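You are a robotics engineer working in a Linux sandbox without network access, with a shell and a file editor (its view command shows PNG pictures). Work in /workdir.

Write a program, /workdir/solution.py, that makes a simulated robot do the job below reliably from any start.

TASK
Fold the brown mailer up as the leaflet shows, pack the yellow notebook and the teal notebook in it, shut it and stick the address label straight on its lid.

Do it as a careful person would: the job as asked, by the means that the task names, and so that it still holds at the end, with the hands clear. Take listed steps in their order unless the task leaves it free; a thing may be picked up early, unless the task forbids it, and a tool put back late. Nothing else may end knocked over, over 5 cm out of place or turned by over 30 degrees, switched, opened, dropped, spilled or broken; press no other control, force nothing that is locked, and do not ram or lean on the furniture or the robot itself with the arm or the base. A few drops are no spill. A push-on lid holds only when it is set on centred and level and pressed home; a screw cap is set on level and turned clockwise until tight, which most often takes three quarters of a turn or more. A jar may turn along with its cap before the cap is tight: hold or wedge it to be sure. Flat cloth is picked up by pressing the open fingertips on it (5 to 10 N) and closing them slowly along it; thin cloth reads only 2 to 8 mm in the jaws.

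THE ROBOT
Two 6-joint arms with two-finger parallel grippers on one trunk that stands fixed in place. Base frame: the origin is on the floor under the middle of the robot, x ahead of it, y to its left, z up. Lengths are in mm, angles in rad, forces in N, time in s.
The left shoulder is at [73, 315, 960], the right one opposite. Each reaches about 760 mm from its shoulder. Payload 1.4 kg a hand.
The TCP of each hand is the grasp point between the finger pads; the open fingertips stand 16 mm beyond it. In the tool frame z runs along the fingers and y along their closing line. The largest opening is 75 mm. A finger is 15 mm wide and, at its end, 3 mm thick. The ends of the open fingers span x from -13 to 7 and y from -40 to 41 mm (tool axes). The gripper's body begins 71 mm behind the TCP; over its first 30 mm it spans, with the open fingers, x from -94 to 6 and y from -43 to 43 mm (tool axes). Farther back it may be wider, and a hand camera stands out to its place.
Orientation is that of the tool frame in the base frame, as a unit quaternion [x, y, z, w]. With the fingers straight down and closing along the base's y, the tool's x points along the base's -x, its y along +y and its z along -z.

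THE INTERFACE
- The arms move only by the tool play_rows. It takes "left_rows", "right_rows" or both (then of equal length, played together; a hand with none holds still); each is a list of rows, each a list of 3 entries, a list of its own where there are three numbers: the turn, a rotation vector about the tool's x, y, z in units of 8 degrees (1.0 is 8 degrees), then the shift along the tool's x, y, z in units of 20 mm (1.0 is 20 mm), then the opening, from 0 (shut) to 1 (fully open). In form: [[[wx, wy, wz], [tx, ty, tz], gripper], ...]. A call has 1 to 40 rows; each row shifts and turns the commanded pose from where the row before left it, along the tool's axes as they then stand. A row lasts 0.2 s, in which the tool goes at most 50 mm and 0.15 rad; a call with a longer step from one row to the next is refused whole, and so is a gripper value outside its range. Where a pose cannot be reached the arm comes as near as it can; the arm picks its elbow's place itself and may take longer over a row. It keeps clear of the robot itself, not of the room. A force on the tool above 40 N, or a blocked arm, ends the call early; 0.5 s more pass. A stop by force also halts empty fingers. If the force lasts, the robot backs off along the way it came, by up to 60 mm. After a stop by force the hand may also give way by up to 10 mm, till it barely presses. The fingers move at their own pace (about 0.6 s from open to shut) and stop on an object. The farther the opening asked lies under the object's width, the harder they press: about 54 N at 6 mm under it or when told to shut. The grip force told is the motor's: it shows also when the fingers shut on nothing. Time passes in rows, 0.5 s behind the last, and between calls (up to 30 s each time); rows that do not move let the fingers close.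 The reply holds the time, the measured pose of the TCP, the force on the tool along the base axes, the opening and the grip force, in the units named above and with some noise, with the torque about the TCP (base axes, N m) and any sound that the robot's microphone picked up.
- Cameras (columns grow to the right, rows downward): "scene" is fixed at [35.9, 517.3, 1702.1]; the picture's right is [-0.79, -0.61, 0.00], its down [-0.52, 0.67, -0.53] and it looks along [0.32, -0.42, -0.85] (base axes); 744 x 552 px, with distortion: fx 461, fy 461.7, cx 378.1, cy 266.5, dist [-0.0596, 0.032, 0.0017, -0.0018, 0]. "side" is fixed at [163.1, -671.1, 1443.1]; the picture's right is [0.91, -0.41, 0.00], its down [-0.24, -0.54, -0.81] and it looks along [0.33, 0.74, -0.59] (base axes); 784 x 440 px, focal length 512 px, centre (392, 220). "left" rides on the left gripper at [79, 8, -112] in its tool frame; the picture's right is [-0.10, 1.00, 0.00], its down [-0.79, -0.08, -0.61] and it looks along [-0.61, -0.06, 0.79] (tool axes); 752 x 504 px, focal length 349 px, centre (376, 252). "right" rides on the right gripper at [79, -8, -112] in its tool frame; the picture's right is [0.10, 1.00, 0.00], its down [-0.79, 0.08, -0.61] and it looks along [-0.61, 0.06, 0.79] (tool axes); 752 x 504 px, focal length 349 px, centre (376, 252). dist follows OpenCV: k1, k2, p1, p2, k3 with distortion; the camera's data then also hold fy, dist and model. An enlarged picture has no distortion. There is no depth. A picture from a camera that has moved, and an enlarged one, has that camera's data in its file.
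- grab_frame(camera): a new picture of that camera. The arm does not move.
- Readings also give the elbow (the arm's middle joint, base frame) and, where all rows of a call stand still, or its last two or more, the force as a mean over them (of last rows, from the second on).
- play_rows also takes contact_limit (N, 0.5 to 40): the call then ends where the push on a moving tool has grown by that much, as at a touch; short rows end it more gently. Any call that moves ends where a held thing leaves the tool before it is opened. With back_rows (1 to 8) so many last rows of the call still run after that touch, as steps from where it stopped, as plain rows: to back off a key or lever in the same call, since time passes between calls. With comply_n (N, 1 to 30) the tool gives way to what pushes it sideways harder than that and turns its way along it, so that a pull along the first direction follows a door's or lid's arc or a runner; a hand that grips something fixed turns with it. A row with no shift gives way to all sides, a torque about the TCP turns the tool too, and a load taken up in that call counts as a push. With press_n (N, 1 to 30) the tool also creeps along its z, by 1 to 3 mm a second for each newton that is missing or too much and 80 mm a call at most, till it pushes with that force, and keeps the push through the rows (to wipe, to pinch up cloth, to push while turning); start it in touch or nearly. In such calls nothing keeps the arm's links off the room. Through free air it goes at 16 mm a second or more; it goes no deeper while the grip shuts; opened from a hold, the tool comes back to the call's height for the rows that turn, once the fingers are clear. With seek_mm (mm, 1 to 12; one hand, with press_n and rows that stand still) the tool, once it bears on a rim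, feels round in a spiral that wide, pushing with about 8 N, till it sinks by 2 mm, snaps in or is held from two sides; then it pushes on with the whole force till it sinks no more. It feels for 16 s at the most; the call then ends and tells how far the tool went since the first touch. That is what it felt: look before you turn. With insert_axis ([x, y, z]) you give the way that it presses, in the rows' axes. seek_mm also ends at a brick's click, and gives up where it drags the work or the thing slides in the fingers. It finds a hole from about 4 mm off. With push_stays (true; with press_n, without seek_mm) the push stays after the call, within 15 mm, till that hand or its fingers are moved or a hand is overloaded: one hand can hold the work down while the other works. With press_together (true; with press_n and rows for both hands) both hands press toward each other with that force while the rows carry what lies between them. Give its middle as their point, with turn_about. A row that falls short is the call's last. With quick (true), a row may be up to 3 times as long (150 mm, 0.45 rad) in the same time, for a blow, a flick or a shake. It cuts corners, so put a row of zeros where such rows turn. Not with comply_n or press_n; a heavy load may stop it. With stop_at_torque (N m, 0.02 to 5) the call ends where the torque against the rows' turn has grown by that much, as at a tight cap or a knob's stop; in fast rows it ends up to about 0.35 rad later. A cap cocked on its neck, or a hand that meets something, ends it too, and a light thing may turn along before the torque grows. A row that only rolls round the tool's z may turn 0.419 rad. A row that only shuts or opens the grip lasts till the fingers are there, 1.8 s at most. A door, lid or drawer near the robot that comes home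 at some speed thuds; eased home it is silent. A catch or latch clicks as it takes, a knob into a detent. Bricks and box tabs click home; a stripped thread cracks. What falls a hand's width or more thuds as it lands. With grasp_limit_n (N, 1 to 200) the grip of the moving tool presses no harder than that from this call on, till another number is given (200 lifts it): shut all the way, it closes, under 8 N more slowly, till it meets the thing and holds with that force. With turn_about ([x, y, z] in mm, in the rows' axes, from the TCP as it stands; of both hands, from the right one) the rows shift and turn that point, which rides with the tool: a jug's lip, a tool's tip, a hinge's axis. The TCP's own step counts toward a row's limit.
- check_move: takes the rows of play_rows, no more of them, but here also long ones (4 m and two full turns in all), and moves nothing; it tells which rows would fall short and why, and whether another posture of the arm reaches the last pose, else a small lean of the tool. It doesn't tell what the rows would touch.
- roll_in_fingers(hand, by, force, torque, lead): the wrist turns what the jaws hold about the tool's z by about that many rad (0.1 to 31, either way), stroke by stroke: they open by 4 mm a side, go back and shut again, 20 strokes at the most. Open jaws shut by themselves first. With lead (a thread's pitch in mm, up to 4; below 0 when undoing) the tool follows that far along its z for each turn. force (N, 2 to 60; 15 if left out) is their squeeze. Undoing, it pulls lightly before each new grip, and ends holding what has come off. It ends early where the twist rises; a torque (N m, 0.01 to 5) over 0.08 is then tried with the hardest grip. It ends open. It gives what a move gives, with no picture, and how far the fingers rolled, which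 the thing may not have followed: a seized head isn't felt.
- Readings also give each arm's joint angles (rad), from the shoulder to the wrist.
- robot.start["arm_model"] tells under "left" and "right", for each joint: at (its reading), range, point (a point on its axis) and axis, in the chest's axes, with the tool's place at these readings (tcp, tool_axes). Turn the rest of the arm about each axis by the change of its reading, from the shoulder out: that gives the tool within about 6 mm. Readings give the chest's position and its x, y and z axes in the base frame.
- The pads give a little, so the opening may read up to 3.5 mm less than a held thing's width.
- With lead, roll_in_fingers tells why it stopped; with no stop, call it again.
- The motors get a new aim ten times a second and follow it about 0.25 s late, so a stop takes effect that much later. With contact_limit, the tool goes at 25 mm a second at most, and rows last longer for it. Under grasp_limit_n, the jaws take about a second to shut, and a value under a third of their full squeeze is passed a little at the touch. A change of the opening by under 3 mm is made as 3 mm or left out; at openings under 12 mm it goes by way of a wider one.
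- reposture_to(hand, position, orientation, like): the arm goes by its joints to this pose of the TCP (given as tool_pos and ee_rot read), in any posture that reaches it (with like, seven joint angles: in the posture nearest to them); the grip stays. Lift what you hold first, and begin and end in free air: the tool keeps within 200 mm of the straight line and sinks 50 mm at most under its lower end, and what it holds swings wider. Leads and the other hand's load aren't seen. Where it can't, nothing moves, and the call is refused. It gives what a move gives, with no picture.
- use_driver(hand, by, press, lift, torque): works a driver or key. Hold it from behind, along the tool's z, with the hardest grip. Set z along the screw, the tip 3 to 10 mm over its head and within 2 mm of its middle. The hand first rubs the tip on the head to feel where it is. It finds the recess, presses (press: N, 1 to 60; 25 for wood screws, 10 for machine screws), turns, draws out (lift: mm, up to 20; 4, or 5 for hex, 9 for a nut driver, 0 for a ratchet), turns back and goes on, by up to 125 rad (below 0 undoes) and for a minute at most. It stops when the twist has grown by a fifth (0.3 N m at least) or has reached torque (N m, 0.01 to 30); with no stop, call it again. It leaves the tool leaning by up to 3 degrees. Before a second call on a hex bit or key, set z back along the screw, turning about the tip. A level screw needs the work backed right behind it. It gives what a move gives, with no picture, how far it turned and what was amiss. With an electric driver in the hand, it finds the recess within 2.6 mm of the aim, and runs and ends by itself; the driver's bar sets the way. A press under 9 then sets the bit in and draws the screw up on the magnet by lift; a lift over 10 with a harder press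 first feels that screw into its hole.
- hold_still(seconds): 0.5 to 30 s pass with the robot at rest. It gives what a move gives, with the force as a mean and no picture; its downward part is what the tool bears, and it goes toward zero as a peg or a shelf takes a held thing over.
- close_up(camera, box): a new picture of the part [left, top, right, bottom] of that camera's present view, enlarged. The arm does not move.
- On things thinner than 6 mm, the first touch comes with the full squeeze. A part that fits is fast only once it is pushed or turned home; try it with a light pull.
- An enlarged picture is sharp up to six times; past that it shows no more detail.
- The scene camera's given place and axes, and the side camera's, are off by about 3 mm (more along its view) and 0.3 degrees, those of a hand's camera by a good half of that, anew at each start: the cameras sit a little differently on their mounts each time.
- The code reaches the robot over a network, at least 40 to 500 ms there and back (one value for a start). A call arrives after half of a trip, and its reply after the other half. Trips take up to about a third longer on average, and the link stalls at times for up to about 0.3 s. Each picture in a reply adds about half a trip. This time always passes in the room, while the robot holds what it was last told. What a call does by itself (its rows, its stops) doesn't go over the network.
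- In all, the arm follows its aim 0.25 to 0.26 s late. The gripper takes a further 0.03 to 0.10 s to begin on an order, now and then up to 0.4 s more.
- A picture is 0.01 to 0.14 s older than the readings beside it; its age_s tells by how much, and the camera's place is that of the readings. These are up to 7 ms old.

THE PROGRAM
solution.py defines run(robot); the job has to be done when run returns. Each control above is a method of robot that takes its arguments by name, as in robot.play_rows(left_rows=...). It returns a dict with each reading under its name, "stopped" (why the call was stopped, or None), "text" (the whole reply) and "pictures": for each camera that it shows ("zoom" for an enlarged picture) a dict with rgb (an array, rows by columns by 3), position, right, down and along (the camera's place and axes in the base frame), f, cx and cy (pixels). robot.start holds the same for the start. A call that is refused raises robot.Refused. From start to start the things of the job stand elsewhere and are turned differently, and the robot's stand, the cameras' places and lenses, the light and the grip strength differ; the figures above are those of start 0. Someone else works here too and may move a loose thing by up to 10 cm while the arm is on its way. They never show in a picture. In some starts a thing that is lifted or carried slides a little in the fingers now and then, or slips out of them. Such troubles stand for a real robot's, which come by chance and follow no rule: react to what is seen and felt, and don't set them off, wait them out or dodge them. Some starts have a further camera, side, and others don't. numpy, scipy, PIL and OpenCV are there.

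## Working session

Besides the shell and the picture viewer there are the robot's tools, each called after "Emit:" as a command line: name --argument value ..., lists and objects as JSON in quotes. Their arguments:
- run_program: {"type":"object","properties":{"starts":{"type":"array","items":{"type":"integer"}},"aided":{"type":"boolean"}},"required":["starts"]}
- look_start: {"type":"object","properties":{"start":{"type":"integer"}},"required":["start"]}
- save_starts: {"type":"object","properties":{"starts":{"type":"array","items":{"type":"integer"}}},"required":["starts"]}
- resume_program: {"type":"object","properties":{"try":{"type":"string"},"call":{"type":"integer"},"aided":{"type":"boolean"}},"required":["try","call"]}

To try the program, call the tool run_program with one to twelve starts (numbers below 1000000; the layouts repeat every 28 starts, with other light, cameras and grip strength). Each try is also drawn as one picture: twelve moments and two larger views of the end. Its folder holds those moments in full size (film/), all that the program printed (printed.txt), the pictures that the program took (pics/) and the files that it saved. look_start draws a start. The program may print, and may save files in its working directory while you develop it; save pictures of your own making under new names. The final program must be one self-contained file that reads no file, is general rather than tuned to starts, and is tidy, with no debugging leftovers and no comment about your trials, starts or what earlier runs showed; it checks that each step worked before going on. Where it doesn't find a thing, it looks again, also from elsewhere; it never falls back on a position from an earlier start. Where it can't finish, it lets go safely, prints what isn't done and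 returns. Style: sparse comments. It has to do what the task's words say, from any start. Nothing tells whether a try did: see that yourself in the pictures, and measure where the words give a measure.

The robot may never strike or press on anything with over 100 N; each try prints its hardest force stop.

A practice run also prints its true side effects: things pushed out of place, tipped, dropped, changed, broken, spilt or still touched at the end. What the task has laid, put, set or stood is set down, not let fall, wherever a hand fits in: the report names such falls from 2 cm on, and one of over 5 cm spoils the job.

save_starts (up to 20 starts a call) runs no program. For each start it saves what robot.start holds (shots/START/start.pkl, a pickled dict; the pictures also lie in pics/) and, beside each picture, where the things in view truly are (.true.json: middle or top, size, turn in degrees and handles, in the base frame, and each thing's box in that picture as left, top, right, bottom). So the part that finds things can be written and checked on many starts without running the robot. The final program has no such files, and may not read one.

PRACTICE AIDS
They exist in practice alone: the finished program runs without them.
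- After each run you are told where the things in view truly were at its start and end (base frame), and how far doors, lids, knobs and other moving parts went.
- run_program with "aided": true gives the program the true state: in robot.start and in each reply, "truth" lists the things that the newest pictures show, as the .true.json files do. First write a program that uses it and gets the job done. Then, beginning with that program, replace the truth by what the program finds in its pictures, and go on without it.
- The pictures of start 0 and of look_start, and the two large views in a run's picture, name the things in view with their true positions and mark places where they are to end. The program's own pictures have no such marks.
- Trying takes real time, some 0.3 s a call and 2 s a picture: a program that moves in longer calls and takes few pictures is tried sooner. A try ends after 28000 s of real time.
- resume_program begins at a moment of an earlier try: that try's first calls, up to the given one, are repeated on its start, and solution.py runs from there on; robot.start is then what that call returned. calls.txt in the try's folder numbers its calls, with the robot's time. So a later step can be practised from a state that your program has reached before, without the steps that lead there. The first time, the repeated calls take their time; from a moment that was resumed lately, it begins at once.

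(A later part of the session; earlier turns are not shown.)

View /tmp/a.png

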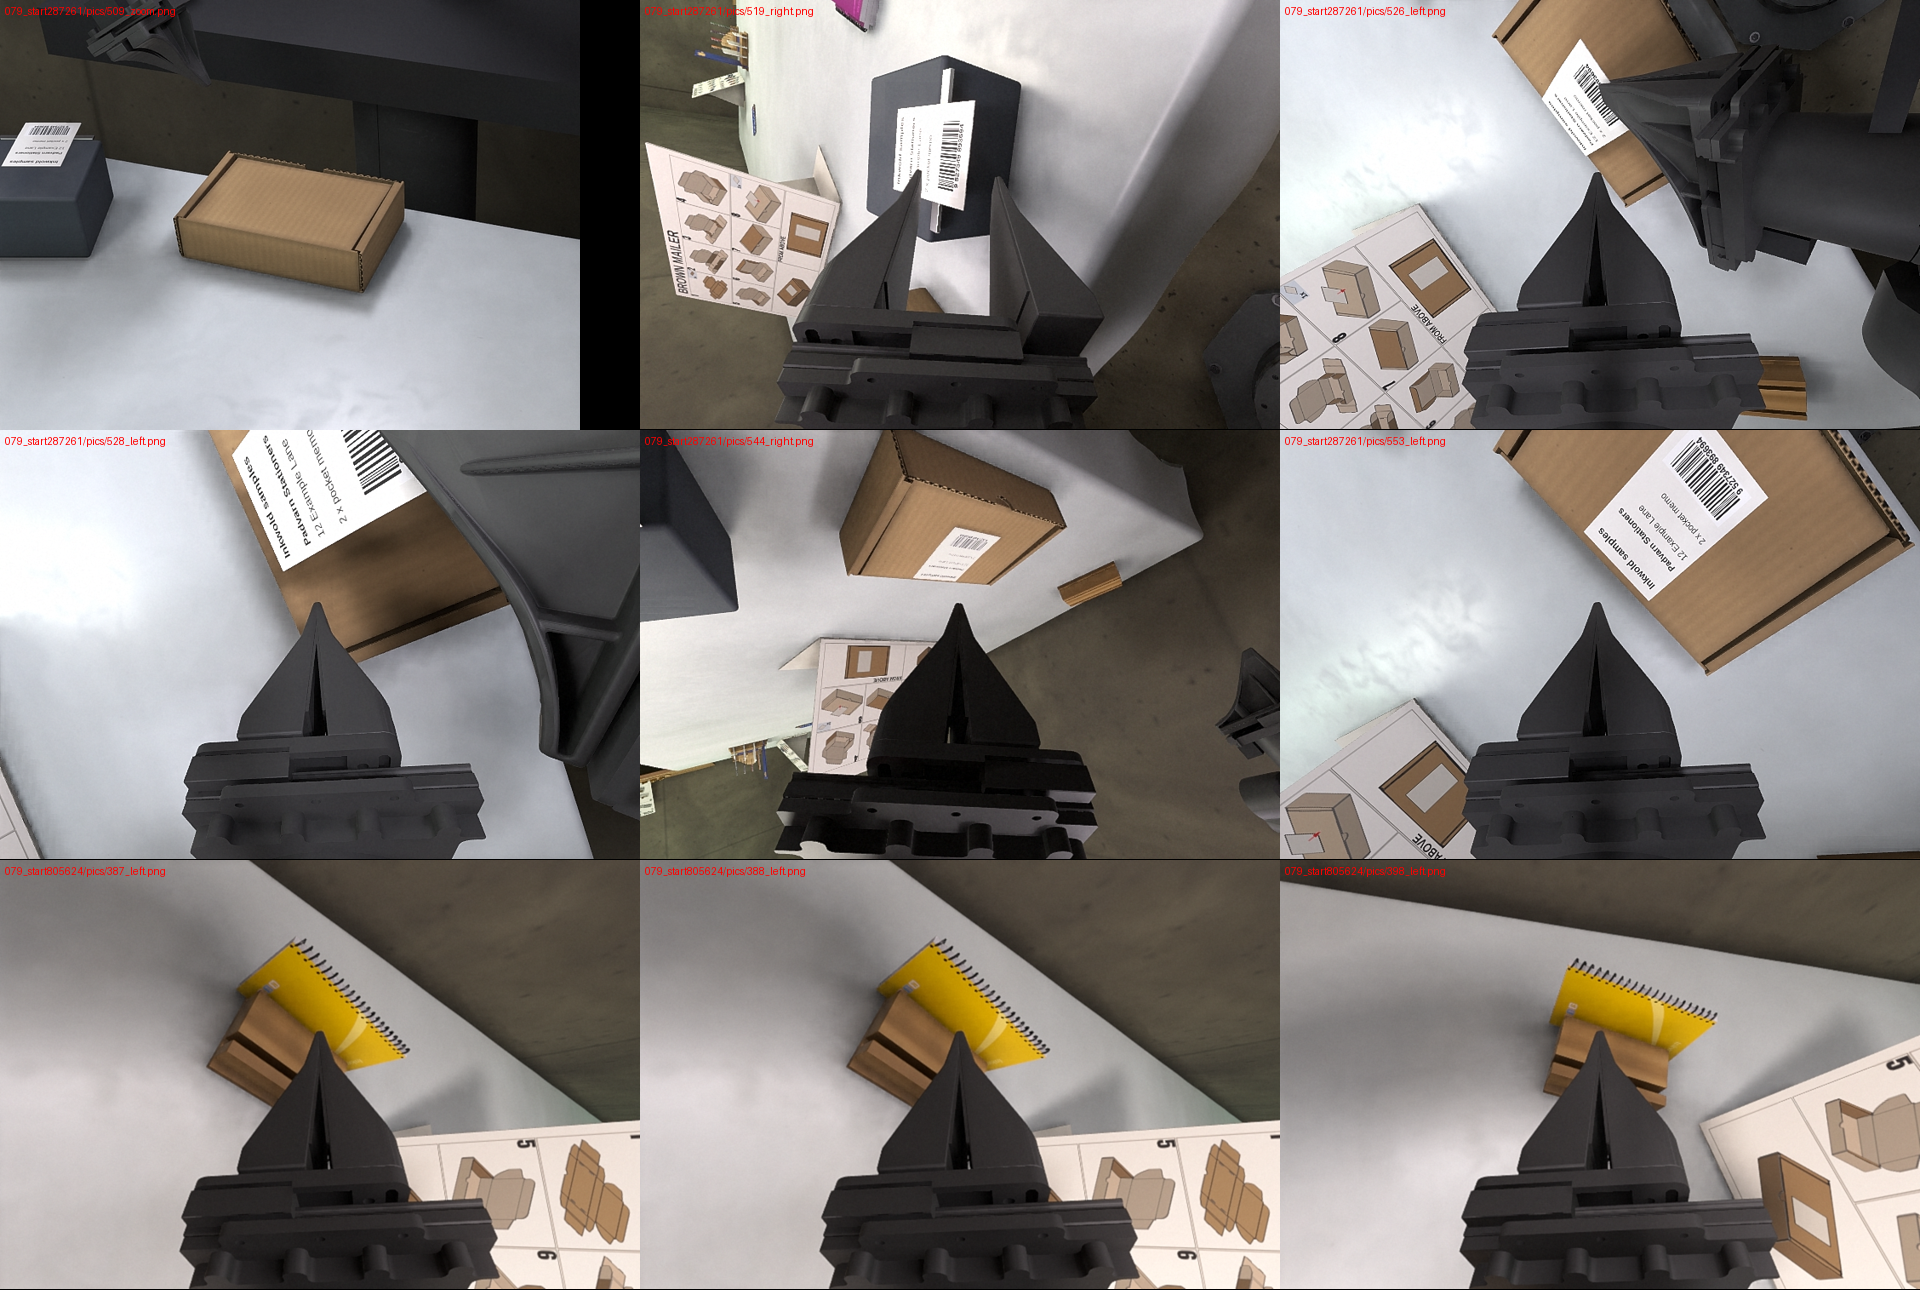

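```bash
cd /workdir; cat arm.py; cat vis.py; sed -n 175,400p track.py; cat runs/079_start287261/pics/526_left.json
```

```text
class Arm(Chain):
    """An arm with a model of how its true pose differs from its readings."""
    MASS = np.array([0, 1.47, 0.98, 0.47, 0.4, 0.65])
    CENTRES = np.array([[0, 0, 0], [20, 0, 132], [142, 0, 318], [285, 0, 270], [265, 0, 240], [262, 0, 175.]])
    FLEX = np.radians([0, 0.07, 0.08, 0.38, 0.9, 0])
    PLAY = np.radians([0.135, 0.02, 0, 0, 0, 0.035])
    STIFF = np.array([80, 80, 80, 10, 10, 10.])
    DRAG = np.radians([0.17, 0.35, 0.25, 0.15, 0.2, 0.22])
    SIGMA = np.r_[np.radians([1.2, 1, 1, 2.5, 2.5, 2.5, 1.2, 1.2, 0.01]), 6, 6, 4, np.radians([0.15] * 3), 2, 2, 2]

    def __init__(self, hand, reading):
        super().__init__(hand)
        self.hand = hand
        self.errors = np.zeros(18)
        self.way = np.zeros(6)
        self.q = None
        self.update(reading)
        self.cmd, self.grip, self.push, self.lead = self.read.copy(), 1.0, np.zeros(3), np.zeros(6)
        self.goal, self.load, self.tip, self.rests = None, [], TIP, 20
        s = self.s
        self.mount = pose(aim([-0.6087, -0.0609 * s, 0.7911], [-0.0995 * s, 0.995, 0]), [79.1, 7.9 * s, -112.5])

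    def update(self, reading):
        h = self.hand
        q = np.delete(reading[h + '_joint angles'], 2)
        self.read = self.fk(q)
        self.width = reading[h + '_gripper_width']
        if self.q is not None:
            self.way = np.clip(self.way + (q - self.q) / 0.003, -1, 1)
        self.q = q

    def sag(self, q):
        links = np.array(self.links(q))
        R, t = links[:, :3, :3], links[:, :3, 3]
        at = np.einsum('nij,nj->ni', R, self.points) + t
        centres = np.einsum('nij,nj->ni', R, self.base + self.CENTRES) + t
        mass = np.cumsum(self.MASS[::-1])[::-1]
        moment = np.cumsum((centres * self.MASS[:, None])[::-1], 0)[::-1] - mass[:, None] * at
        return self.FLEX * 9.81e-3 * (np.cross(moment, -Z) * np.einsum('nij,nj->ni', R, self.axes)).sum(1)

    def stand(self, errors):
        return nudge(pose(None, self.base), errors[6:12]) @ pose(None, -self.base)

    def loaded(self):
        return self.q + self.sag(self.q) - self.PLAY * self.way

    def true(self, q=None, errors=None):
        """The tool's true pose for loaded joint angles (the present ones if none are given)."""
        e = self.errors if errors is None else errors
        return self.stand(e) @ self.fk((self.loaded() if q is None else q) + e[:6])

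    def bent(self):
        """The tool's true pose while it bears on something."""
        return self.true(self.loaded() - self.FLEX * self.STIFF * (self.ik(self.cmd)[0] - self.q - self.DRAG * self.way))

    def camera(self, q=None, errors=None):
        return nudge(self.true(q, errors) @ self.mount, (self.errors if errors is None else errors)[12:])

    def joints_for(self, T):
        q = self.ik(inv(self.stand(self.errors)) @ T)[0] - self.errors[:6]
        return q - self.sag(q)

    def command(self, q, push, lead):
        """The pose to command so that the joints come to q while the fingertips push with a force."""
        q = q + self.DRAG * lead
        if push.any():
            links = self.links(q)
            tip = apply(links[-1] @ self.tool, self.tip)
            torque = [np.cross(T[:3, :3] @ a, tip - apply(T, p)) @ push / 1000 for T, a, p in zip(links, self.axes, self.points)]
            q = q + (1 / self.STIFF + self.FLEX) * torque
        return self.fk(q)

    def slack(self, T):
        T = inv(self.stand(self.errors)) @ T
        q, over = self.ik(T)
        q = q - self.errors[:6]
        return min(np.min(q - self.LO), np.min(self.HI - q), q[2] - 0.55, -over / 100 + 0.5)


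class Rig:
    """Moves both arms along paths of true poses."""

    def __init__(self, robot):
        self.robot, self.reply, self.clicks = robot, robot.start, 0
        self.arms = {h: Arm(h, robot.start) for h in HANDS}

    def __getitem__(self, hand):
        return self.arms[hand]

    def send(self, aims, **options):
        """aims: per hand, one (commanded pose, opening) for each row."""
        while all(aims.values()):
            aims, rows = self.spaced(aims), {}
            for h, seq in aims.items():
                arm, rows[h + '_rows'] = self[h], []
                for T, g in seq[:40]:
                    D = inv(arm.cmd) @ T
                    rows[h + '_rows'].append([(rotvec(D[:3, :3]) / np.radians(8)).tolist(), (D[:3, 3] / 20).tolist(), float(g)])
                    arm.cmd, arm.grip = T, g
            idle = {h: arm.read for h, arm in self.arms.items() if h not in aims}
            self.take(self.robot.play_rows(**rows, **options))
            stop = self.reply['stopped']
            for h in aims:
                if f'{h} hand out of reach' in self.reply['text']:
                    self[h].rests = 0
            if not stop:
                aims = {h: seq[40:] for h, seq in aims.items()}
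                continue
            told = {h: (arm.cmd, arm.grip) for h, arm in self.arms.items()}  # a stop sets both hands' commands to where they are
            for h, arm in self.arms.items():
                arm.cmd, arm.rests = idle.get(h, arm.read).copy(), 0 if h in aims else min(arm.rests, 2)
            row = re.search(r'row (\d+)', stop)
            if row and 'left the tool' in stop and not any(arm.load for arm in self.arms.values()):
                rest = {h: seq[min(int(row[1]), len(seq)) - 1:] for h, seq in aims.items()}
                aims = {h: rest.get(h, [told[h]] * max(map(len, rest.values()))) for h in HANDS}
                continue
            for arm in self.arms.values():
                arm.goal, arm.push = None, np.zeros(3)
            raise Stuck(stop)

    def spaced(self, aims):
        """The aims with more rows put in where a step is too long."""
        out, last = {h: [] for h in aims}, {h: self[h].cmd for h in aims}
        for row in zip(*aims.values()):
            steps = [inv(last[h]) @ T for h, (T, _) in zip(aims, row)]
            length = max(max(np.linalg.norm(D[:3, 3]) / 48, np.linalg.norm(rotvec(D[:3, :3])) / 0.145) for D in steps)
            n = 1 if length < 1 else int(1.6 * length) + 1
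            for h, (T, opening) in zip(aims, row):
                out[h] += [(blend(last[h], T, k / n), opening) for k in range(1, n + 1)]
                last[h] = T
        return out

    def take(self, reply):
        self.reply = reply
        self.clicks += str(reply.get('heard')).count('click')
        for arm in self.arms.values():
            arm.update(reply)

    def drive(self, plans, rest=0, **options):
        """plans: per hand, one (joint angles, opening, push) for each row."""
        aims = {}
        for h, plan in plans.items():
            arm, aims[h] = self[h], []
            before = arm.q
            for q, opening, push in plan:
                arm.lead = np.clip(arm.lead + (q - before) / 0.003, -1, 1)
                aims[h].append((arm.command(q, push, arm.lead), opening))
                before, arm.push = q, push
            aims[h] += aims[h][-1:] * rest
        self.send(aims, **options)

    def follow(self, paths, step=12.0, turn=0.1, rest=0, **options):
        """paths: per hand, equally many stations (true pose[, opening[, push]]); the way between them is straight."""
        now = {h: (self[h].true() if self[h].goal is None else self[h].goal, self[h].grip, self[h].push) for h in paths}
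        plans = {h: [] for h in paths}
        for stations in zip(*paths.values()):
            goal = {}
            for h, s in zip(paths, stations):
                s = (s if isinstance(s, tuple) else (s,)) + (None, None)
                goal[h] = tuple(old if new is None else np.asarray(new, float) for old, new in zip(now[h], s))
            n = 1
            for h in paths:
                D = inv(now[h][0]) @ goal[h][0]
                n = max(n, np.linalg.norm(D[:3, 3]) / step, np.linalg.norm(rotvec(D[:3, :3])) / turn,
                        np.linalg.norm((goal[h][2] - now[h][2]) / [1.4, 1.4, 3.5]))
            n = int(np.ceil(n - 1e-3))
            for h in paths:
                (A, ga, fa), (B, gb, fb) = now[h], goal[h]
                plans[h] += [(self[h].joints_for(blend(A, B, s)), ga + (gb - ga) * s, fa + (fb - fa) * s) for s in np.arange(1, n + 1) / n]
            now = goal
        for h in paths:
            self[h].goal = now[h][0]
        self.drive(plans, rest, **options)

    def go(self, hand, *stations, **options):
        self.follow({hand: stations}, **options)

    def jaws(self, hand, opening, **options):
        self.send({hand: [(self[hand].cmd, opening)]}, **options)

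    def wait(self, seconds):
        self.take(self.robot.hold_still(seconds=seconds))


def camera_pose(pic):
    U, _, V = np.linalg.svd(np.column_stack([pic['right'], pic['down'], pic['along']]))
    return pose(U @ V, pic['position'])


class View:
    """One picture with its camera; T is the camera's pose (right, down, along)."""

    def __init__(self, pic, gain=None):
        self.rgb = np.asarray(pic['rgb'], np.uint8)
        self.T = camera_pose(pic)
        self.f = np.array([pic['f'], pic.get('fy') or pic['f']])
        self.c = np.array([pic['cx'], pic['cy']]) - 0.5
        self.dist = pic.get('dist')
        self.h, self.w = self.rgb.shape[:2]
        self.gain = self.balance() if gain is None else gain
        r, _, b = self.colours()
        self.warm, self.maps = r - b, {}

    def colours(self):
        return cv2.GaussianBlur(self.rgb * self.gain.astype(np.float32), (0, 0), 0.7).transpose(2, 0, 1)

    def brightness(self):
        if 'grey' not in self.maps:
            self.maps['grey'] = self.rgb @ np.float32([0.4, 0.5, 0.1])
        return self.maps['grey']

    def balance(self):
        px = self.rgb[::4, ::4].reshape(-1, 3).astype(float)
        hi, lo = px.max(1), px.min(1)
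        grey = px[(hi - lo < 0.24 * hi) & (hi > 70) & (hi < 250)]
        if len(grey) < 200:
            return np.ones(3)
        grey = grey[grey[:, 1] >= np.percentile(grey[:, 1], 40)]
        return np.median(grey[:, 1:2] / grey, axis=0)

    def hide(self, parts):
        self.hidden = self.cover(parts, 4)

    def clear(self, uv):
        """Whether points of the picture show the room, and not the robot."""
        ij = np.clip(uv, 0, [self.w - 1, self.h - 1]).astype(int)
        return self.inside(uv) & (self.hidden[ij[..., 1], ij[..., 0]] == 0)

    def share(self, P):
        """How many of the points are in sight, as a share."""
        uv = self.project(P)
        return np.mean(self.inside(uv, 6) & self.clear(uv) & ((P - self.T[:3, 3]) @ self.T[:3, 2] > 60))

    def shows(self, colour):
        """Per pixel, from 1 where the colour shows to -1 where it doesn't; 0 behind the robot."""
        if colour not in self.maps:
            r, g, b = self.colours()
            if colour == 'card':
                seen = 2.0 * ((r - b > 0.24 * r) & (r - b < 0.66 * r) & (g > 0.62 * r) & (g < 0.9 * r) & (r > 40)) - 1
            elif colour == 'teal':
                seen = ((np.minimum(g, 1.6 * b) - r) / (g + 15) - 0.15) / 0.1
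            elif colour == 'yellow':
                seen = np.minimum((g - b) / (g + 15) - 0.39, 2 * (g / (r + 5) - 0.66)) / 0.07
            elif colour == 'white':
                seen = (b / (r + 5) - 0.76) / 0.18
            else:
                seen = (b / np.percentile(b[::4, ::4], 90) - 0.6) / 0.35
            self.maps[colour] = np.where(self.hidden > 0, 0, np.clip(seen, -1, 1)).astype(np.float32)
        return self.maps[colour]

    def cover(self, parts, pad):
        """Where the solids show in the picture."""
        mask = np.zeros((self.h, self.w), np.uint8)
        for solid, T in parts:
            C = apply(inv(self.T) @ T, solid.points)
            C = C[C[:, 2] > 25]
            if len(C) > 2:
                cv2.fillConvexPoly(mask, cv2.convexHull(np.int32(C[:, :2] / C[:, 2:] * self.f + self.c)), 1)
        return cv2.dilate(mask, np.ones((2 * pad + 1, 2 * pad + 1)))

    def project(self, P, T=None):
        T = self.T if T is None else T
        C = (np.asarray(P, float) - T[:3, 3]) @ T[:3, :3]
        xy = C[..., :2] / np.maximum(C[..., 2:], 1)
        if self.dist is not None:
            k1, k2, p1, p2, k3 = self.dist
            x, y = xy[..., 0], xy[..., 1]
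            r2 = x * x + y * y
            g = 1 + k1 * r2 + k2 * r2 ** 2 + k3 * r2 ** 3
            xy = np.stack([x * g + 2 * p1 * x * y + p2 * (r2 + 2 * x * x), y * g + p1 * (r2 + 2 * y * y) + 2 * p2 * x * y], -1)
        return xy * self.f + self.c

    def inside(self, uv, pad=0):
        return (uv[..., 0] >= pad) & (uv[..., 0] < self.w - 1 - pad) & (uv[..., 1] >= pad) & (uv[..., 1] < self.h - 1 - pad)


def sample(image, uv, border=0):
    uv = np.clip(uv, -1e4, 1e4).astype(np.float32)
    flat = uv.reshape(-1, uv.shape[-2], 2) if uv.ndim > 2 else uv[None]
    out = cv2.remap(np.asarray(image, np.float32), flat[..., 0], flat[..., 1], cv2.INTER_LINEAR, borderValue=(border,) * 4)
    return out.reshape(uv.shape[:-1] + image.shape[2:])


def nudge(T, d):
    """T turned by d[:3] (rad) and shifted by d[3:] (mm), both in its own axes."""
    return T @ pose(rot(d[:3]), d[3:])


def solve(residual, x, steps, prior=None, scale=1.0, rounds=3):
    """Robust Gauss-Newton; prior is (mean, sigma). Returns the estimate and its information matrix."""
    x = np.array(x, float)
    mean, sigma = prior if prior is not None else (x.copy(), np.asarray(steps) * 1e4)
    for _ in range(rounds):
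        r = residual(x)
        J = np.column_stack([(residual(x + e * s) - r) / s for e, s in zip(np.eye(len(x)), steps)])
        w = 1 / (1 + (r / scale) ** 2) ** 2 / scale ** 2
        H = J.T @ (J * w[:, None]) + np.diag(1 / np.asarray(sigma) ** 2)
        x -= np.linalg.solve(H, J.T @ (w * r) + (x - mean) / np.asarray(sigma) ** 2)
    return x, H


def _cut_edges(step=4.0):
    """Points on the cut edges of each panel, with the outward direction there."""
    out = {}
    for name, (_, _, _, poly) in PANELS.items():
        pts, nrm = [], []
        for a, b in zip(poly, np.roll(poly, -1, 0)):
            L = np.linalg.norm(b - a)
            n = np.cross((b - a) / L, Z)
            k = max(1, int(L / step))
            for p in a + (b - a) * (np.arange(k)[:, None] + 0.5) / k:
                probe = tuple((p + 0.6 * n)[:2])
                if all(cv2.pointPolygonTest(o[3][:, :2].astype(np.float32), probe, False) < 0 for o in PANELS.values()):
                    pts.append(p)
                    nrm.append(n)
        out[name] = (np.reshape(pts, (-1, 3)), np.reshape(nrm, (-1, 3)))
    return out


CUT = _cut_edges()


def _flat_outline():
    P = np.vstack([c[0] for c in CUT.values()])
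    N = np.vstack([c[1] for c in CUT.values()])
    ax, ay = np.abs(P[:, 0]), np.abs(P[:, 1])
    keep = ~((ax < 150) & (ay > 61) & (ay < 67)) & ~((ax > 198) & (np.abs(ay - 33) < 14))
    return P[keep] + 1.5 * Z, N[keep]


FLAT, FLAT_OUT = _flat_outline()


def find_edges(view, signal, uv, normal, reach, least):
    """Offsets along the normals (px) of the steepest fall of signal, and whether there is one."""
    t = np.arange(-reach - 1, reach + 1.1, 0.5 if reach < 8 else 1.0)
    line = uv[:, None] + t[None, :, None] * normal[:, None]
    v = sample(signal, line)
    fall = (v[:, :-2] - v[:, 2:]) / (t[2] - t[0])
    fall[~view.clear(line[:, 1:-1])] = 0
    i = np.argmax(fall * (1 - 0.5 * (t[1:-1] / (reach + 1)) ** 2), 1).clip(1, fall.shape[1] - 2)
    k = np.arange(len(uv))
    a, b, c = fall[k, i - 1], fall[k, i], fall[k, i + 1]
    shift = np.clip((a - c) / np.minimum(a - 2 * b + c, -1e-6) / 2, -1, 1)
    return t[1:-1][i] + shift * (t[1] - t[0]), (b > least) & (a != 0) & (c != 0)
            off, change = np.r_[self.state - self.mean, self.nudges.ravel()], np.zeros(len(prior))
            for width in (0.7 * reach, 0.5 * reach, 0.35 * reach, 0.35 * reach):
                weight = 0.25 / noise ** 2 / (1 + ((miss - J @ change) / np.maximum(width, 1.5 * noise)) ** 2) ** 2
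                H = J.T @ (J * weight[:, None]) + np.diag(prior)
                change = np.linalg.solve(H, J.T @ (weight * miss) - prior * off)
            self.state += change[:n]
            self.nudges += change[n:].reshape(-1, 6)
        self.spread = np.linalg.inv(H)[:n, :n]

    def agreement(self, state, panels):
        """Edge points found less those missed, plus the card-coloured area that the state explains."""
        total, poses = 0.0, stacked(*self.unpack(state))
        for _, view, _, edges in self.edges(state, panels):
            total += (np.clip(contrasts(view, edges, 2.0)[1] / 0.3, 0, 1) - 0.45).sum()
        for view in self.views:
            seen = view.shows('card')[::4, ::4]
            mask = np.zeros(seen.shape, np.uint8)
            for T, (*_, outline) in zip(poses, PANELS.values()):
                cv2.fillPoly(mask, [np.int32(np.clip(view.project(apply(T, outline)), -3000, 3000) * 4)], 1, shift=4)
            total += (mask * seen).sum() * (4 * np.linalg.norm(poses[0, :3, 3] - view.T[:3, 3]) / view.f[0]) ** 2 / 80
        return total

    def search(self, ranges):
        """Fits the panels that have stayed, then tries each loose crease over its range."""
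        loose = [i for i, name in enumerate(NAMES) if name in ranges]
        self.fit((16, 10, 6, 4, 3), ~CARRIES[loose].any(0))
        for i in loose:
            later = [j for j in loose if j > i]
            panels = CARRIES[i] & ~CARRIES[later].any(0)
            length = max(np.linalg.norm(np.cross(RIM[panels[RIM_PANEL]] - PANELS[NAMES[i]][1], PANELS[NAMES[i]][2]), axis=1))
            tries = np.tile(self.state, (int(np.radians(np.ptp(ranges[NAMES[i]])) * length / 3.5) + 2, 1))
            tries[:, i + 2] = np.linspace(*ranges[NAMES[i]], len(tries))
            self.state = max(tries, key=lambda s: self.agreement(s, panels) - 0.5 * ((s[i + 2] - self.mean[i + 2]) / self.sigma[i + 2]) ** 2)
            self.fit((4,), ~CARRIES[later].any(0))
        self.fit((6, 4, 3, 2.5, 2.5))
        return self.found.sum() / (self.sought.sum() + 20)


def plane(z, x=(-100, 1100), y=(-700, 700), mm=4.0):
    xs, ys = np.meshgrid(np.arange(*x, mm), np.arange(*y, mm))
    return np.stack([xs, ys, np.full(xs.shape, z)], -1)


def flat_pose(x, y, yaw):
    return pose(rot(Z * yaw), [x, y, TABLE + 1.5])


def yaw_of(T):
    return np.arctan2(T[1, 0], T[0, 0])


def patch(colour, sign, xs, ys, zs):
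    """Marks: points above the table at which a colour is to show (sign 1) or not to show (-1)."""
    points = [(x, y, z - 1.5) for x in np.atleast_1d(xs) for y in np.atleast_1d(ys) for z in np.atleast_1d(zs)]
    return [(colour, sign, np.array(points, float))]


SLOTS = {'teal': np.array([0, -28, 53.5]), 'yellow': np.array([0, 28, 53.5])}


def book_marks(colour, y=0.0, edge=4):
    xs, zs, ends = np.linspace(edge - 73, 73 - edge, 13), (44, 60, 76, 92), np.array([-73 - edge, 73 + edge])
    above = patch(colour, -1, xs, y, 104 + edge) + patch(colour, -1, xs, [y - 14, y + 14], 124)
    return patch(colour, 1, xs, y, zs) + patch(colour, -1, ends, y, zs) + above


def label_marks(edge=3.0, z=75, ground='bright'):
    xs, ys, both = np.linspace(-26, 26, 14), np.linspace(-5, 38, 12), np.array([-1, 1])
    rim = patch(ground, 1, (30 - edge) * both, ys, z) + patch(ground, 1, xs, 42.5 - edge, z)
    return rim + patch(ground, -1, (30 + edge) * both, ys, z) + patch(ground, -1, xs, 42.5 + edge, z)


def overhang_marks(edge):
    xs, ys, both = np.linspace(-26, 26, 14), np.linspace(-39, -23, 6), np.array([-1, 1])
    return [mark for s in (1, -1) for mark in patch('bright', s, xs, s * edge - 42.5, 75) + patch('bright', s, (30 - s * edge) * both, ys, 75)]


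FEEDER_MARKS = (label_marks(4) + patch('bright', 1, [-26, 26], np.linspace(-38, -10, 8), 75) + patch('bright', 1, np.linspace(-20, 20, 6), np.linspace(-12, 30, 6), 75)
                + patch('bright', -1, [-48, 48], np.linspace(0, 88, 8), 75) + patch('bright', -1, np.linspace(-40, 40, 6), [65, 85], 75))


def mailer_marks(angles):
    poses = stacked(np.eye(4), angles)
    inner = plane(0, (-200, 204), (-108, 276), 12).reshape(-1, 3)
    inner = inner[charted(inner) < 255]
    rim = np.flatnonzero(RIM_CREASE == 0)[::2]
    moved = lambda panel, P: np.einsum('nij,nj->ni', poses[panel, :3, :3], P) + poses[panel, :3, 3]
    return [('card', 1, moved(charted(inner), inner)), ('card', -1, moved(RIM_PANEL[rim], RIM[rim] + 10 * RIM_OUT[rim]))]


def likeness(views, marks, T):
    """How well marks at a pose match: 1 for each view in which all do."""
    total = 0.0
    for view in views:
        cover = 4 * np.sign(apply(inv(T), view.T[:3, 3])[1]) * Y  # a notebook shows the side that faces the camera
        total += sum(sign * sample(view.shows(colour), view.project(apply(T, P + cover * (colour in SLOTS)))).sum() for colour, sign, P in marks)
    return total / sum(len(P) for *_, P in marks)


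def polish(views, marks, T, steps=(4, 2, 1), lift=0.0):
    """Climbs to the best likeness by turning and shifting in the marks' plane, and out of it with lift."""
    best, moves = likeness(views, marks, T), np.diag([0.02, 1, 1, lift])
    for step in steps:
        for _ in range(8):
            tries = [T @ pose(rot(Z * d[0]), d[1:]) for d in step * np.r_[moves, -moves]]
            score, k = max((likeness(views, marks, tried), k) for k, tried in enumerate(tries))
            if score <= best:
                break
            best, T = score, tries[k]
    return best, T


def locate(views, marks, yaws, around=(450, 0), span=(240, 620), wrong=()):
    """The best pose on the table within the arms' reach for marks, with its likeness; yaws are in degrees. Wrong places are left out."""
    n, layers = int(max(np.hypot(*P[:, :2].T).max() for *_, P in marks) / 4) + 2, {}
    box = [(c - s - 4 * n, c + s + 4 * n + 1) for c, s in zip(around, np.broadcast_to(span, 2))]
    for colour, sign, P in marks:
        for level in np.unique(P[:, 2] // 16):
            layers.setdefault((colour, level), []).extend((*p, sign) for p in P[P[:, 2] // 16 == level])
    maps = []
    for (colour, _), rows in layers.items():
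        rows = np.array(rows)
        grid = plane(TABLE + 1.5 + rows[:, 2].mean(), *box)
        seen = sum(sample(view.shows(colour), view.project(grid)) for view in views)
        maps.append((rows, cv2.blur(seen, (2, 2), anchor=(0, 0))))
    best, grid = (-np.inf, None), grid[n:-n, n:-n, :2]
    ruled_out = sum(1e6 * (np.linalg.norm(grid - place, axis=-1) < 50) for place in wrong)
    for yaw in np.radians(yaws):
        score = -ruled_out
        for rows, seen in maps:
            shape, ij = np.zeros((2 * n + 1, 2 * n + 1), np.float32), ((rows[:, :3] @ rot(Z * yaw).T)[:, :2] / 4 + n).astype(int)
            np.add.at(shape, (ij[:, 1], ij[:, 0]), rows[:, 3])
            score = score + cv2.matchTemplate(seen, shape, cv2.TM_CCORR)
        i, j = np.unravel_index(score.argmax(), score.shape)
        if score[i, j] > best[0]:
            best = (score[i, j], flat_pose(*grid[i, j], yaw))
    return polish(views, marks, best[1])


def table_edge(views):
    """The x at which the table begins, from the views that don't show its front."""
    grid, votes = plane(TABLE, (150, 420), (-320, 320), 3), 0
    for view in views:
        seen = sample(view.shows('bright'), view.project(grid))
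        steps = np.minimum(seen[:, 3:], -seen[:, :-3]).clip(0).sum(0)
        votes = votes + steps * np.where(view.T[0, 3] > grid[0, 3:, 0] - 30, 1, 0.2)
    return grid[0, np.argmax(np.convolve(votes, [1, 2, 1], 'same')), 0] + 4.5
{"position": [331.4, 12.7, 1077.2], "right": [-0.6696, 0.7148, -0.202], "down": [0.5754, 0.6712, 0.4672], "along": [0.4696, 0.1966, -0.8608], "f": 348.9, "cx": 376.0, "cy": 252.0, "age_s": 0.036}
```

```bash
cd /workdir; cat dev.py st.py; cat tt.py | head -40; cat lb.py | head -30
```

```text
import pickle, time, io, base64, zlib, traceback
_out=[]
def print(*a): _out.append(' '.join(str(x) for x in a))
class Log:
    def __init__(s,robot):
        s.r=robot; s.start=robot.start; s.Refused=robot.Refused; s.n=0; s.truth={}; s.fresh=set(); s.log=[('start',{},s.strip(robot.start))]
    def strip(s,r):
        s.fresh={t['name'] for t in r.get('truth',[])}
        for t in r.get('truth',[]): s.truth[t['name']]=t
        d={k:v for k,v in r.items() if k!='pictures'}
        d['pictures']={c:{k:v for k,v in p.items() if k!='rgb'} for c,p in r.get('pictures',{}).items()}
        return d
    def __getattr__(s,n):
        f=getattr(s.r,n)
        def g(**k):
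            r=f(**k); s.n+=1
            for l in r.get('text','').split('\n'):
                if 'out of reach' in l or 'sound' in l or 'stopped' in l or 'heard' in l or 'click' in l: print(f'  [{s.n}]',l[:12],'..',l[-110:])
            s.log.append((n,k,s.strip(r))); return r
        return g
def freeze(obj):
    class P(pickle.Pickler):
        def persistent_id(s,o):
            if isinstance(o,Log): return 'robot'
            if isinstance(o,type) and globals().get(o.__name__) is o and o is not Rot: return 'c'+o.__name__
            if isinstance(o,np.ndarray) and o.size>150000: return 'big'
    b=io.BytesIO(); P(b,4).dump(obj); return zlib.compress(b.getvalue())
def thaw(data,robot):
    class U(pickle.Unpickler):
        def persistent_load(s,p): return robot if p=='robot' else None if p=='big' else globals()[p[1:]]
    return U(io.BytesIO(zlib.decompress(data))).load()
SHORT={'front wall':'front','back wall':'back','lid':'lid','tuck flap':'tuck'}
for _s,_t in (('right','R'),('left','L')):
    SHORT.update({_s+' '+a:b+_t for a,b in (('front ear','fear'),('back ear','bear'),('outer wall','outer'),('wall top','top'),('inner wall','inner'),('lid wing','wing'))})
def true_state(truth,fresh=None):
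    m=truth['brown mailer']; A={}; P=[[0,0,0]]; Q=[m['centre']]
    for k,t in truth.items():
        if k[13:] in SHORT: A[SHORT[k[13:]]]=t['now']
    for k,t in truth.items():
        n=SHORT.get(k[13:])
        if n and PANELS[n][0]=='floor' and (fresh is None or k in fresh): P.append(PANELS[n][1]); Q.append(t['pivot'])
    P,Q=np.array(P,float),np.array(Q,float); y0=np.radians(m['yaw'])
    x,_=solve(lambda x:(apply(flat_pose(*x),P)-Q)[:,:2].ravel(),[*m['centre'][:2],y0],[.1,.1,.001],(np.r_[m['centre'][:2],y0],[9,9,.015]),scale=1)
    return flat_pose(*x),A
def felt(a):
    links=a.links(a.q); tip=apply(links[-1]@a.tool,TIP)
    J=np.array([np.cross(T[:3,:3]@ax,tip-apply(T,p))/1000 for T,ax,p in zip(links,a.axes,a.points)])
    tau=a.STIFF*(a.ik(a.cmd)[0]-a.q-a.DRAG*a.way); w=1/(a.STIFF*a.DRAG)
    return np.linalg.lstsq(J*w[:,None],tau*w,rcond=None)[0]
KEYS=['x','y','yaw']+NAMES[1:]
def diff(a,b,lim=1.9): return ' '.join(f'{k}{d:+.1f}' for k,d in zip(KEYS,a-b) if abs(d)>(lim if k not in KEYS[:3] else .9))
class Dev(Job):
    G=np.eye(4); HELP=True
    def state(s):
        r=s.rig.robot; B,A=true_state(r.truth,r.fresh); return s.G@B,A
    def note(s,tag,*hands):
        r=s.rig.robot; rep=s.rig.reply; t=f"{tag} #{r.n}"
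        if 'brown mailer' in r.truth and s.B is not None:
            B,A=s.state(); m=r.truth['brown mailer']
            t+=f" B=({B[0,3]:.1f},{B[1,3]:.1f},{np.degrees(yaw_of(B)):.1f}"+(f" z{m['centre'][2]:.0f} t{m['tilt']}" if m['tilt'] or m['centre'][2]>762 else '')+") "
            old=s.__dict__.setdefault('said',{})
            t+=' '.join(f'{k}={v:.0f}' for k,v in A.items() if abs(v-old.get(k,0))>.9); old.update({k:v for k,v in A.items() if abs(v-old.get(k,0))>.9})
        for h in hands:
            a=s.rig[h]; R=s.B[:3,:3]
            e=(apply(a.true(),TIP)-apply(a.goal,TIP))@R if a.goal is not None else None
            t+=f" |{h[0]} e={e} F={felt(a)@R} w={a.width:.0f}"
        print(t)
    def begin(s,what,attempt): print(f"== {what} {attempt} #{s.rig.robot.n} t={s.rig.reply['t']:.0f} real={time.time()-T0:.0f} cpu={time.process_time():.0f}")
    def looked(s,q,fit,views,sure):
        r=s.rig.robot; t=f"look q={q:.2f} n={fit.sought.sum():.0f} {''.join(v.camera[:2] for v in views)}{'' if sure else ' unsure'}"
        LOOKS.append(dict(n=r.n,shots=[v.shot for v in views],mean=fit.mean,sigma=fit.sigma,loose=dict(s.loose),locked=list(s.locked),state=fit.state.copy(),B=s.B,angles=dict(s.angles),q=q))
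        if 'brown mailer' not in r.truth: return print(t,fit.state[:3],{k:round(fit.state[KEYS.index(k)]) for k in s.loose})
        B,A=s.state(); fresh={SHORT.get(k[13:]) for k in r.fresh}
        true=np.r_[B[:2,3],fit.state[2]+np.degrees(wrap(yaw_of(B)-np.radians(fit.state[2]))),[A[n] if n in fresh and fit.sigma[KEYS.index(n)]>.5 else fit.state[KEYS.index(n)] for n in NAMES[1:]]]
        LOOKS[-1]['true']=true; d=np.abs(fit.state-true); t+=' err: '+diff(fit.state,true)
        if s.HELP and 'brown mailer' in r.fresh and q>.6 and (d[:3].max()>6 or d[3:].max()>12): fit.state[:]=true; t+=' OVERRIDE'
        s.note(t)
    def glanced(s,t): print(f'glance {t.found.sum():.0f}/{t.sought.sum():.0f}',diff(t.state,t.mean))
    def found(s,what,T,seen):
        r=s.rig.robot; t=f'found {what} #{r.n} {T[:3,3]} {np.degrees(yaw_of(T)):.1f} {np.round(np.array(seen,float),2).tolist()}'
        if 'label' in what and 'address label' in r.truth:
            l=r.truth['address label']; c=apply(s.G,l['centre']); p=T[:3,3]+(73.5*Z if what in('label','label near') else 0)
            t+=f" err {p-c} {np.degrees(wrap(yaw_of(T)-yaw_of(s.G)-np.radians(l['yaw']))):.1f}"
        if 'holder' in what:
            for c in s.waiting:
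                if c+' notebook' in r.truth: t+=f" {c} {(apply(T,SLOTS[c])-apply(s.G,r.truth[c+' notebook']['centre']))@T[:3,:3]}"
        print(t)
    def told(s,name):
        t=s.rig.robot.truth.get(name+' notebook'); return f"{apply(inv(s.B)@s.G,t['centre'])} tilt{t['tilt']}" if t else ''
    def told_label(s):
        t=s.rig.robot.truth.get('address label')
        if not t or 'brown mailer' not in s.rig.robot.truth: return ''
        B=inv(s.G)@s.state()[0]; return f"L{apply(inv(B),t['centre'])} yaw{np.degrees(wrap(np.radians(t['yaw'])-yaw_of(B))):.0f} tilt{t['tilt']}"
    def find_holder(s,views=()):
        r=s.rig.robot
        if len(views) and 'brown mailer' in r.truth: s.G=s.B@inv(true_state(r.truth)[0]); print('G',(s.B-true_state(r.truth)[0])[:2,3],np.degrees(yaw_of(s.G)).round(2))
        Job.find_holder(s,views)
_shoot=Eyes.shoot
def shoot(eyes,camera,*a,**k):
    v=_shoot(eyes,camera,*a,**k); r=eyes.robot; v.shot=len(SHOTS)
    SHOTS.append(dict(n=r.n,camera=camera,T=v.T,gain=v.gain,hidden=np.packbits(v.hidden>0),q={h:(eyes.rig[h].q,eyes.rig[h].width,eyes.rig[h].errors) for h in HANDS},truth=dict(r.truth),fresh=r.fresh))
    return v
Mover.wall=500; Arm.rests=3; Job.laid=False
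SHOTS=[]; LOOKS=[]; Eyes.shoot=shoot; T0=time.time(); UNTIL=None
def keep(robot,job):
    pickle.dump(robot.log,open('log.pkl','wb')); open('shots.pkl','wb').write(zlib.compress(pickle.dumps((SHOTS,job and job.G,LOOKS)))); open('notes.txt','w').write('\n'.join(_out)+'\n')
def run(robot):
    robot=Log(robot); job=None
    try:
        if STATE:
            job,robot.n,robot.truth=thaw(base64.b64decode(STATE),robot); job.rig.take(robot.start); robot.strip(robot.start)
        else: job=Dev(robot)
        for k,step in enumerate(job.steps()):
            if step[1](): continue
            if UNTIL and k>UNTIL: break
            job.step(*step)
            if not k: print('rim',job.rig.rim,'depth',job.depth,job.rig.depth)
            job.rig.take(robot.hold_still(seconds=.5))
            open(f'ck_{k}_{robot.n}.pkl','wb').write(freeze((job,robot.n,robot.truth)))
        job.rig.clear(); job.begin('END',0); job.note(job.told_label()+job.told('teal')+job.told('yellow'))
    except Stuck as e: print('STUCK',e)
    except Exception: print(traceback.format_exc()[-1200:])
    finally: keep(robot,job)
Dev.HELP=False
"""helpers: views + truth from a run's shots"""
import sys; _a=sys.argv; sys.argv=_a[:1]
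from off import *
sys.argv=_a
import ut
def load(run):
    d=glob.glob(f'/workdir/runs/{run}')[0]; S,G,K=pickle.loads(zlib.decompress(open(d+'/shots.pkl','rb').read())); LOOKS[:]=K; L=pickle.load(open(d+'/log.pkl','rb'))
    fs=[f for f in sorted(glob.glob(d+'/pics/*.png'),key=lambda f:int(f.split('/')[-1].split('_')[0])) if '/000_' not in f]
    for s,f in zip(S,fs): s['file']=f
    return S,G,Mover(Fake(L[0][2]))
def view_of(s,rig):
    v=View(ut.loadpic(s['file']),s['gain']); v.told=v.T; v.T=s['T']; v.camera=s['camera']
    for h in HANDS: rig[h].q,rig[h].width,rig[h].errors=s['q'][h]
    v.hidden=np.unpackbits(s['hidden'])[:v.h*v.w].reshape(v.h,v.w); return v
def state_of(s,G):
    B,A=true_state(s['truth'],s['fresh']); B=G@B
    return np.r_[B[:2,3],np.degrees(yaw_of(B)),[A.get(n,0) for n in NAMES[1:]]]
def overlay(t,state=None,W=600):
    ims=[]
    for k,v,poses,E in t.edges(t.state if state is None else state):
        im=np.clip(255*(v.rgb/255)**.8,0,255).astype(np.uint8); im[v.hidden>0]//=2; m,sh=contrasts(v,E,2.5); uv=E.uv
        f=W/max(v.w,v.h/.74); im=cv2.resize(im,None,fx=f,fy=f,interpolation=cv2.INTER_AREA)
        for p,a,b in zip(uv,m,sh): cv2.circle(im,np.int32((p+.5)*f*16-8),18,(0,200,0) if b>.13 and abs(a)<1.5 else (255,0,0),-1,shift=4)
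        o=np.zeros((int(W*.74)+1,W+1,3),np.uint8); o[:im.shape[0],:im.shape[1]]=im; ims.append(o)
    return ims
KEYS=['x','y','yaw']+NAMES[1:]
def diff(a,b,lim=1.5): return ' '.join(f'{k}{d:+.1f}' for k,d in zip(KEYS,a-b) if abs(d)>lim or k in KEYS[:3])

def relook(S,rig,k):
    job=Bench.__new__(Bench); job.B,job.angles,job.locked=k['B'],dict(k['angles']),k['locked']
    views=[view_of(S[i],rig) for i in k['shots']]
    return job.track(views,k['sigma'][0],{n:(a,b) for n,(a,_,b) in k['loose'].items()})

def setg(**k):
    import off; off.__dict__.update(k)
import sys,glob,pickle
sys.argv=sys.argv[:1]
from off import *
job=thaw(open(glob.glob('runs/074_start31/ck_13_*.pkl')[0],'rb').read(),None)[0]
rig=job.rig; hand='right'
job.feeder=flat_pose(404.8,-491.5,np.radians(-53.5)); rig.things['feeder']=[(p,job.feeder) for p in FEEDER]
grip = lambda slant, camera: at(rot(Z * np.radians(slant)) @ aim(Y, camera * X), 0 * Z)
taking = lambda G, pitch, bend, shift=0 * Z: job.feeder @ pose(None, np.add([0, bend, 73.5], shift)) @ pose(rot(-X * np.radians(pitch))) @ pose(None, (-31 - bend) * Y) @ G
mate = rig.bodies('left', (rig.home('left'), 1, 0 * Z))
for camera in (1,-1):
  for slant in (-60,-45,-30,-15,0,15,25,35,45):
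    G=grip(slant,camera); row=[]
    for pitch in (12,24,36,48,60,70):
        row.append([round(rig.clearance(hand,(T,o,0*Z),mate,[])) for T,o in [(taking(G, pitch, -31), 0.48), (taking(G, pitch, -31) @ up(-30), 0.48), (taking(G, pitch, -18, [0, -25, 45]), 0)]])
    print(camera,slant,' '.join('/'.join(map(str,r)) for r in row),'| lay',[min(round(rig.clearance(hand,(job.laying(G,lay,*p),0,0*Z),mate,[])) for p in ((6, 0), (75, 0), (10, 30))) for lay in (15,25,35,45,53)])
```

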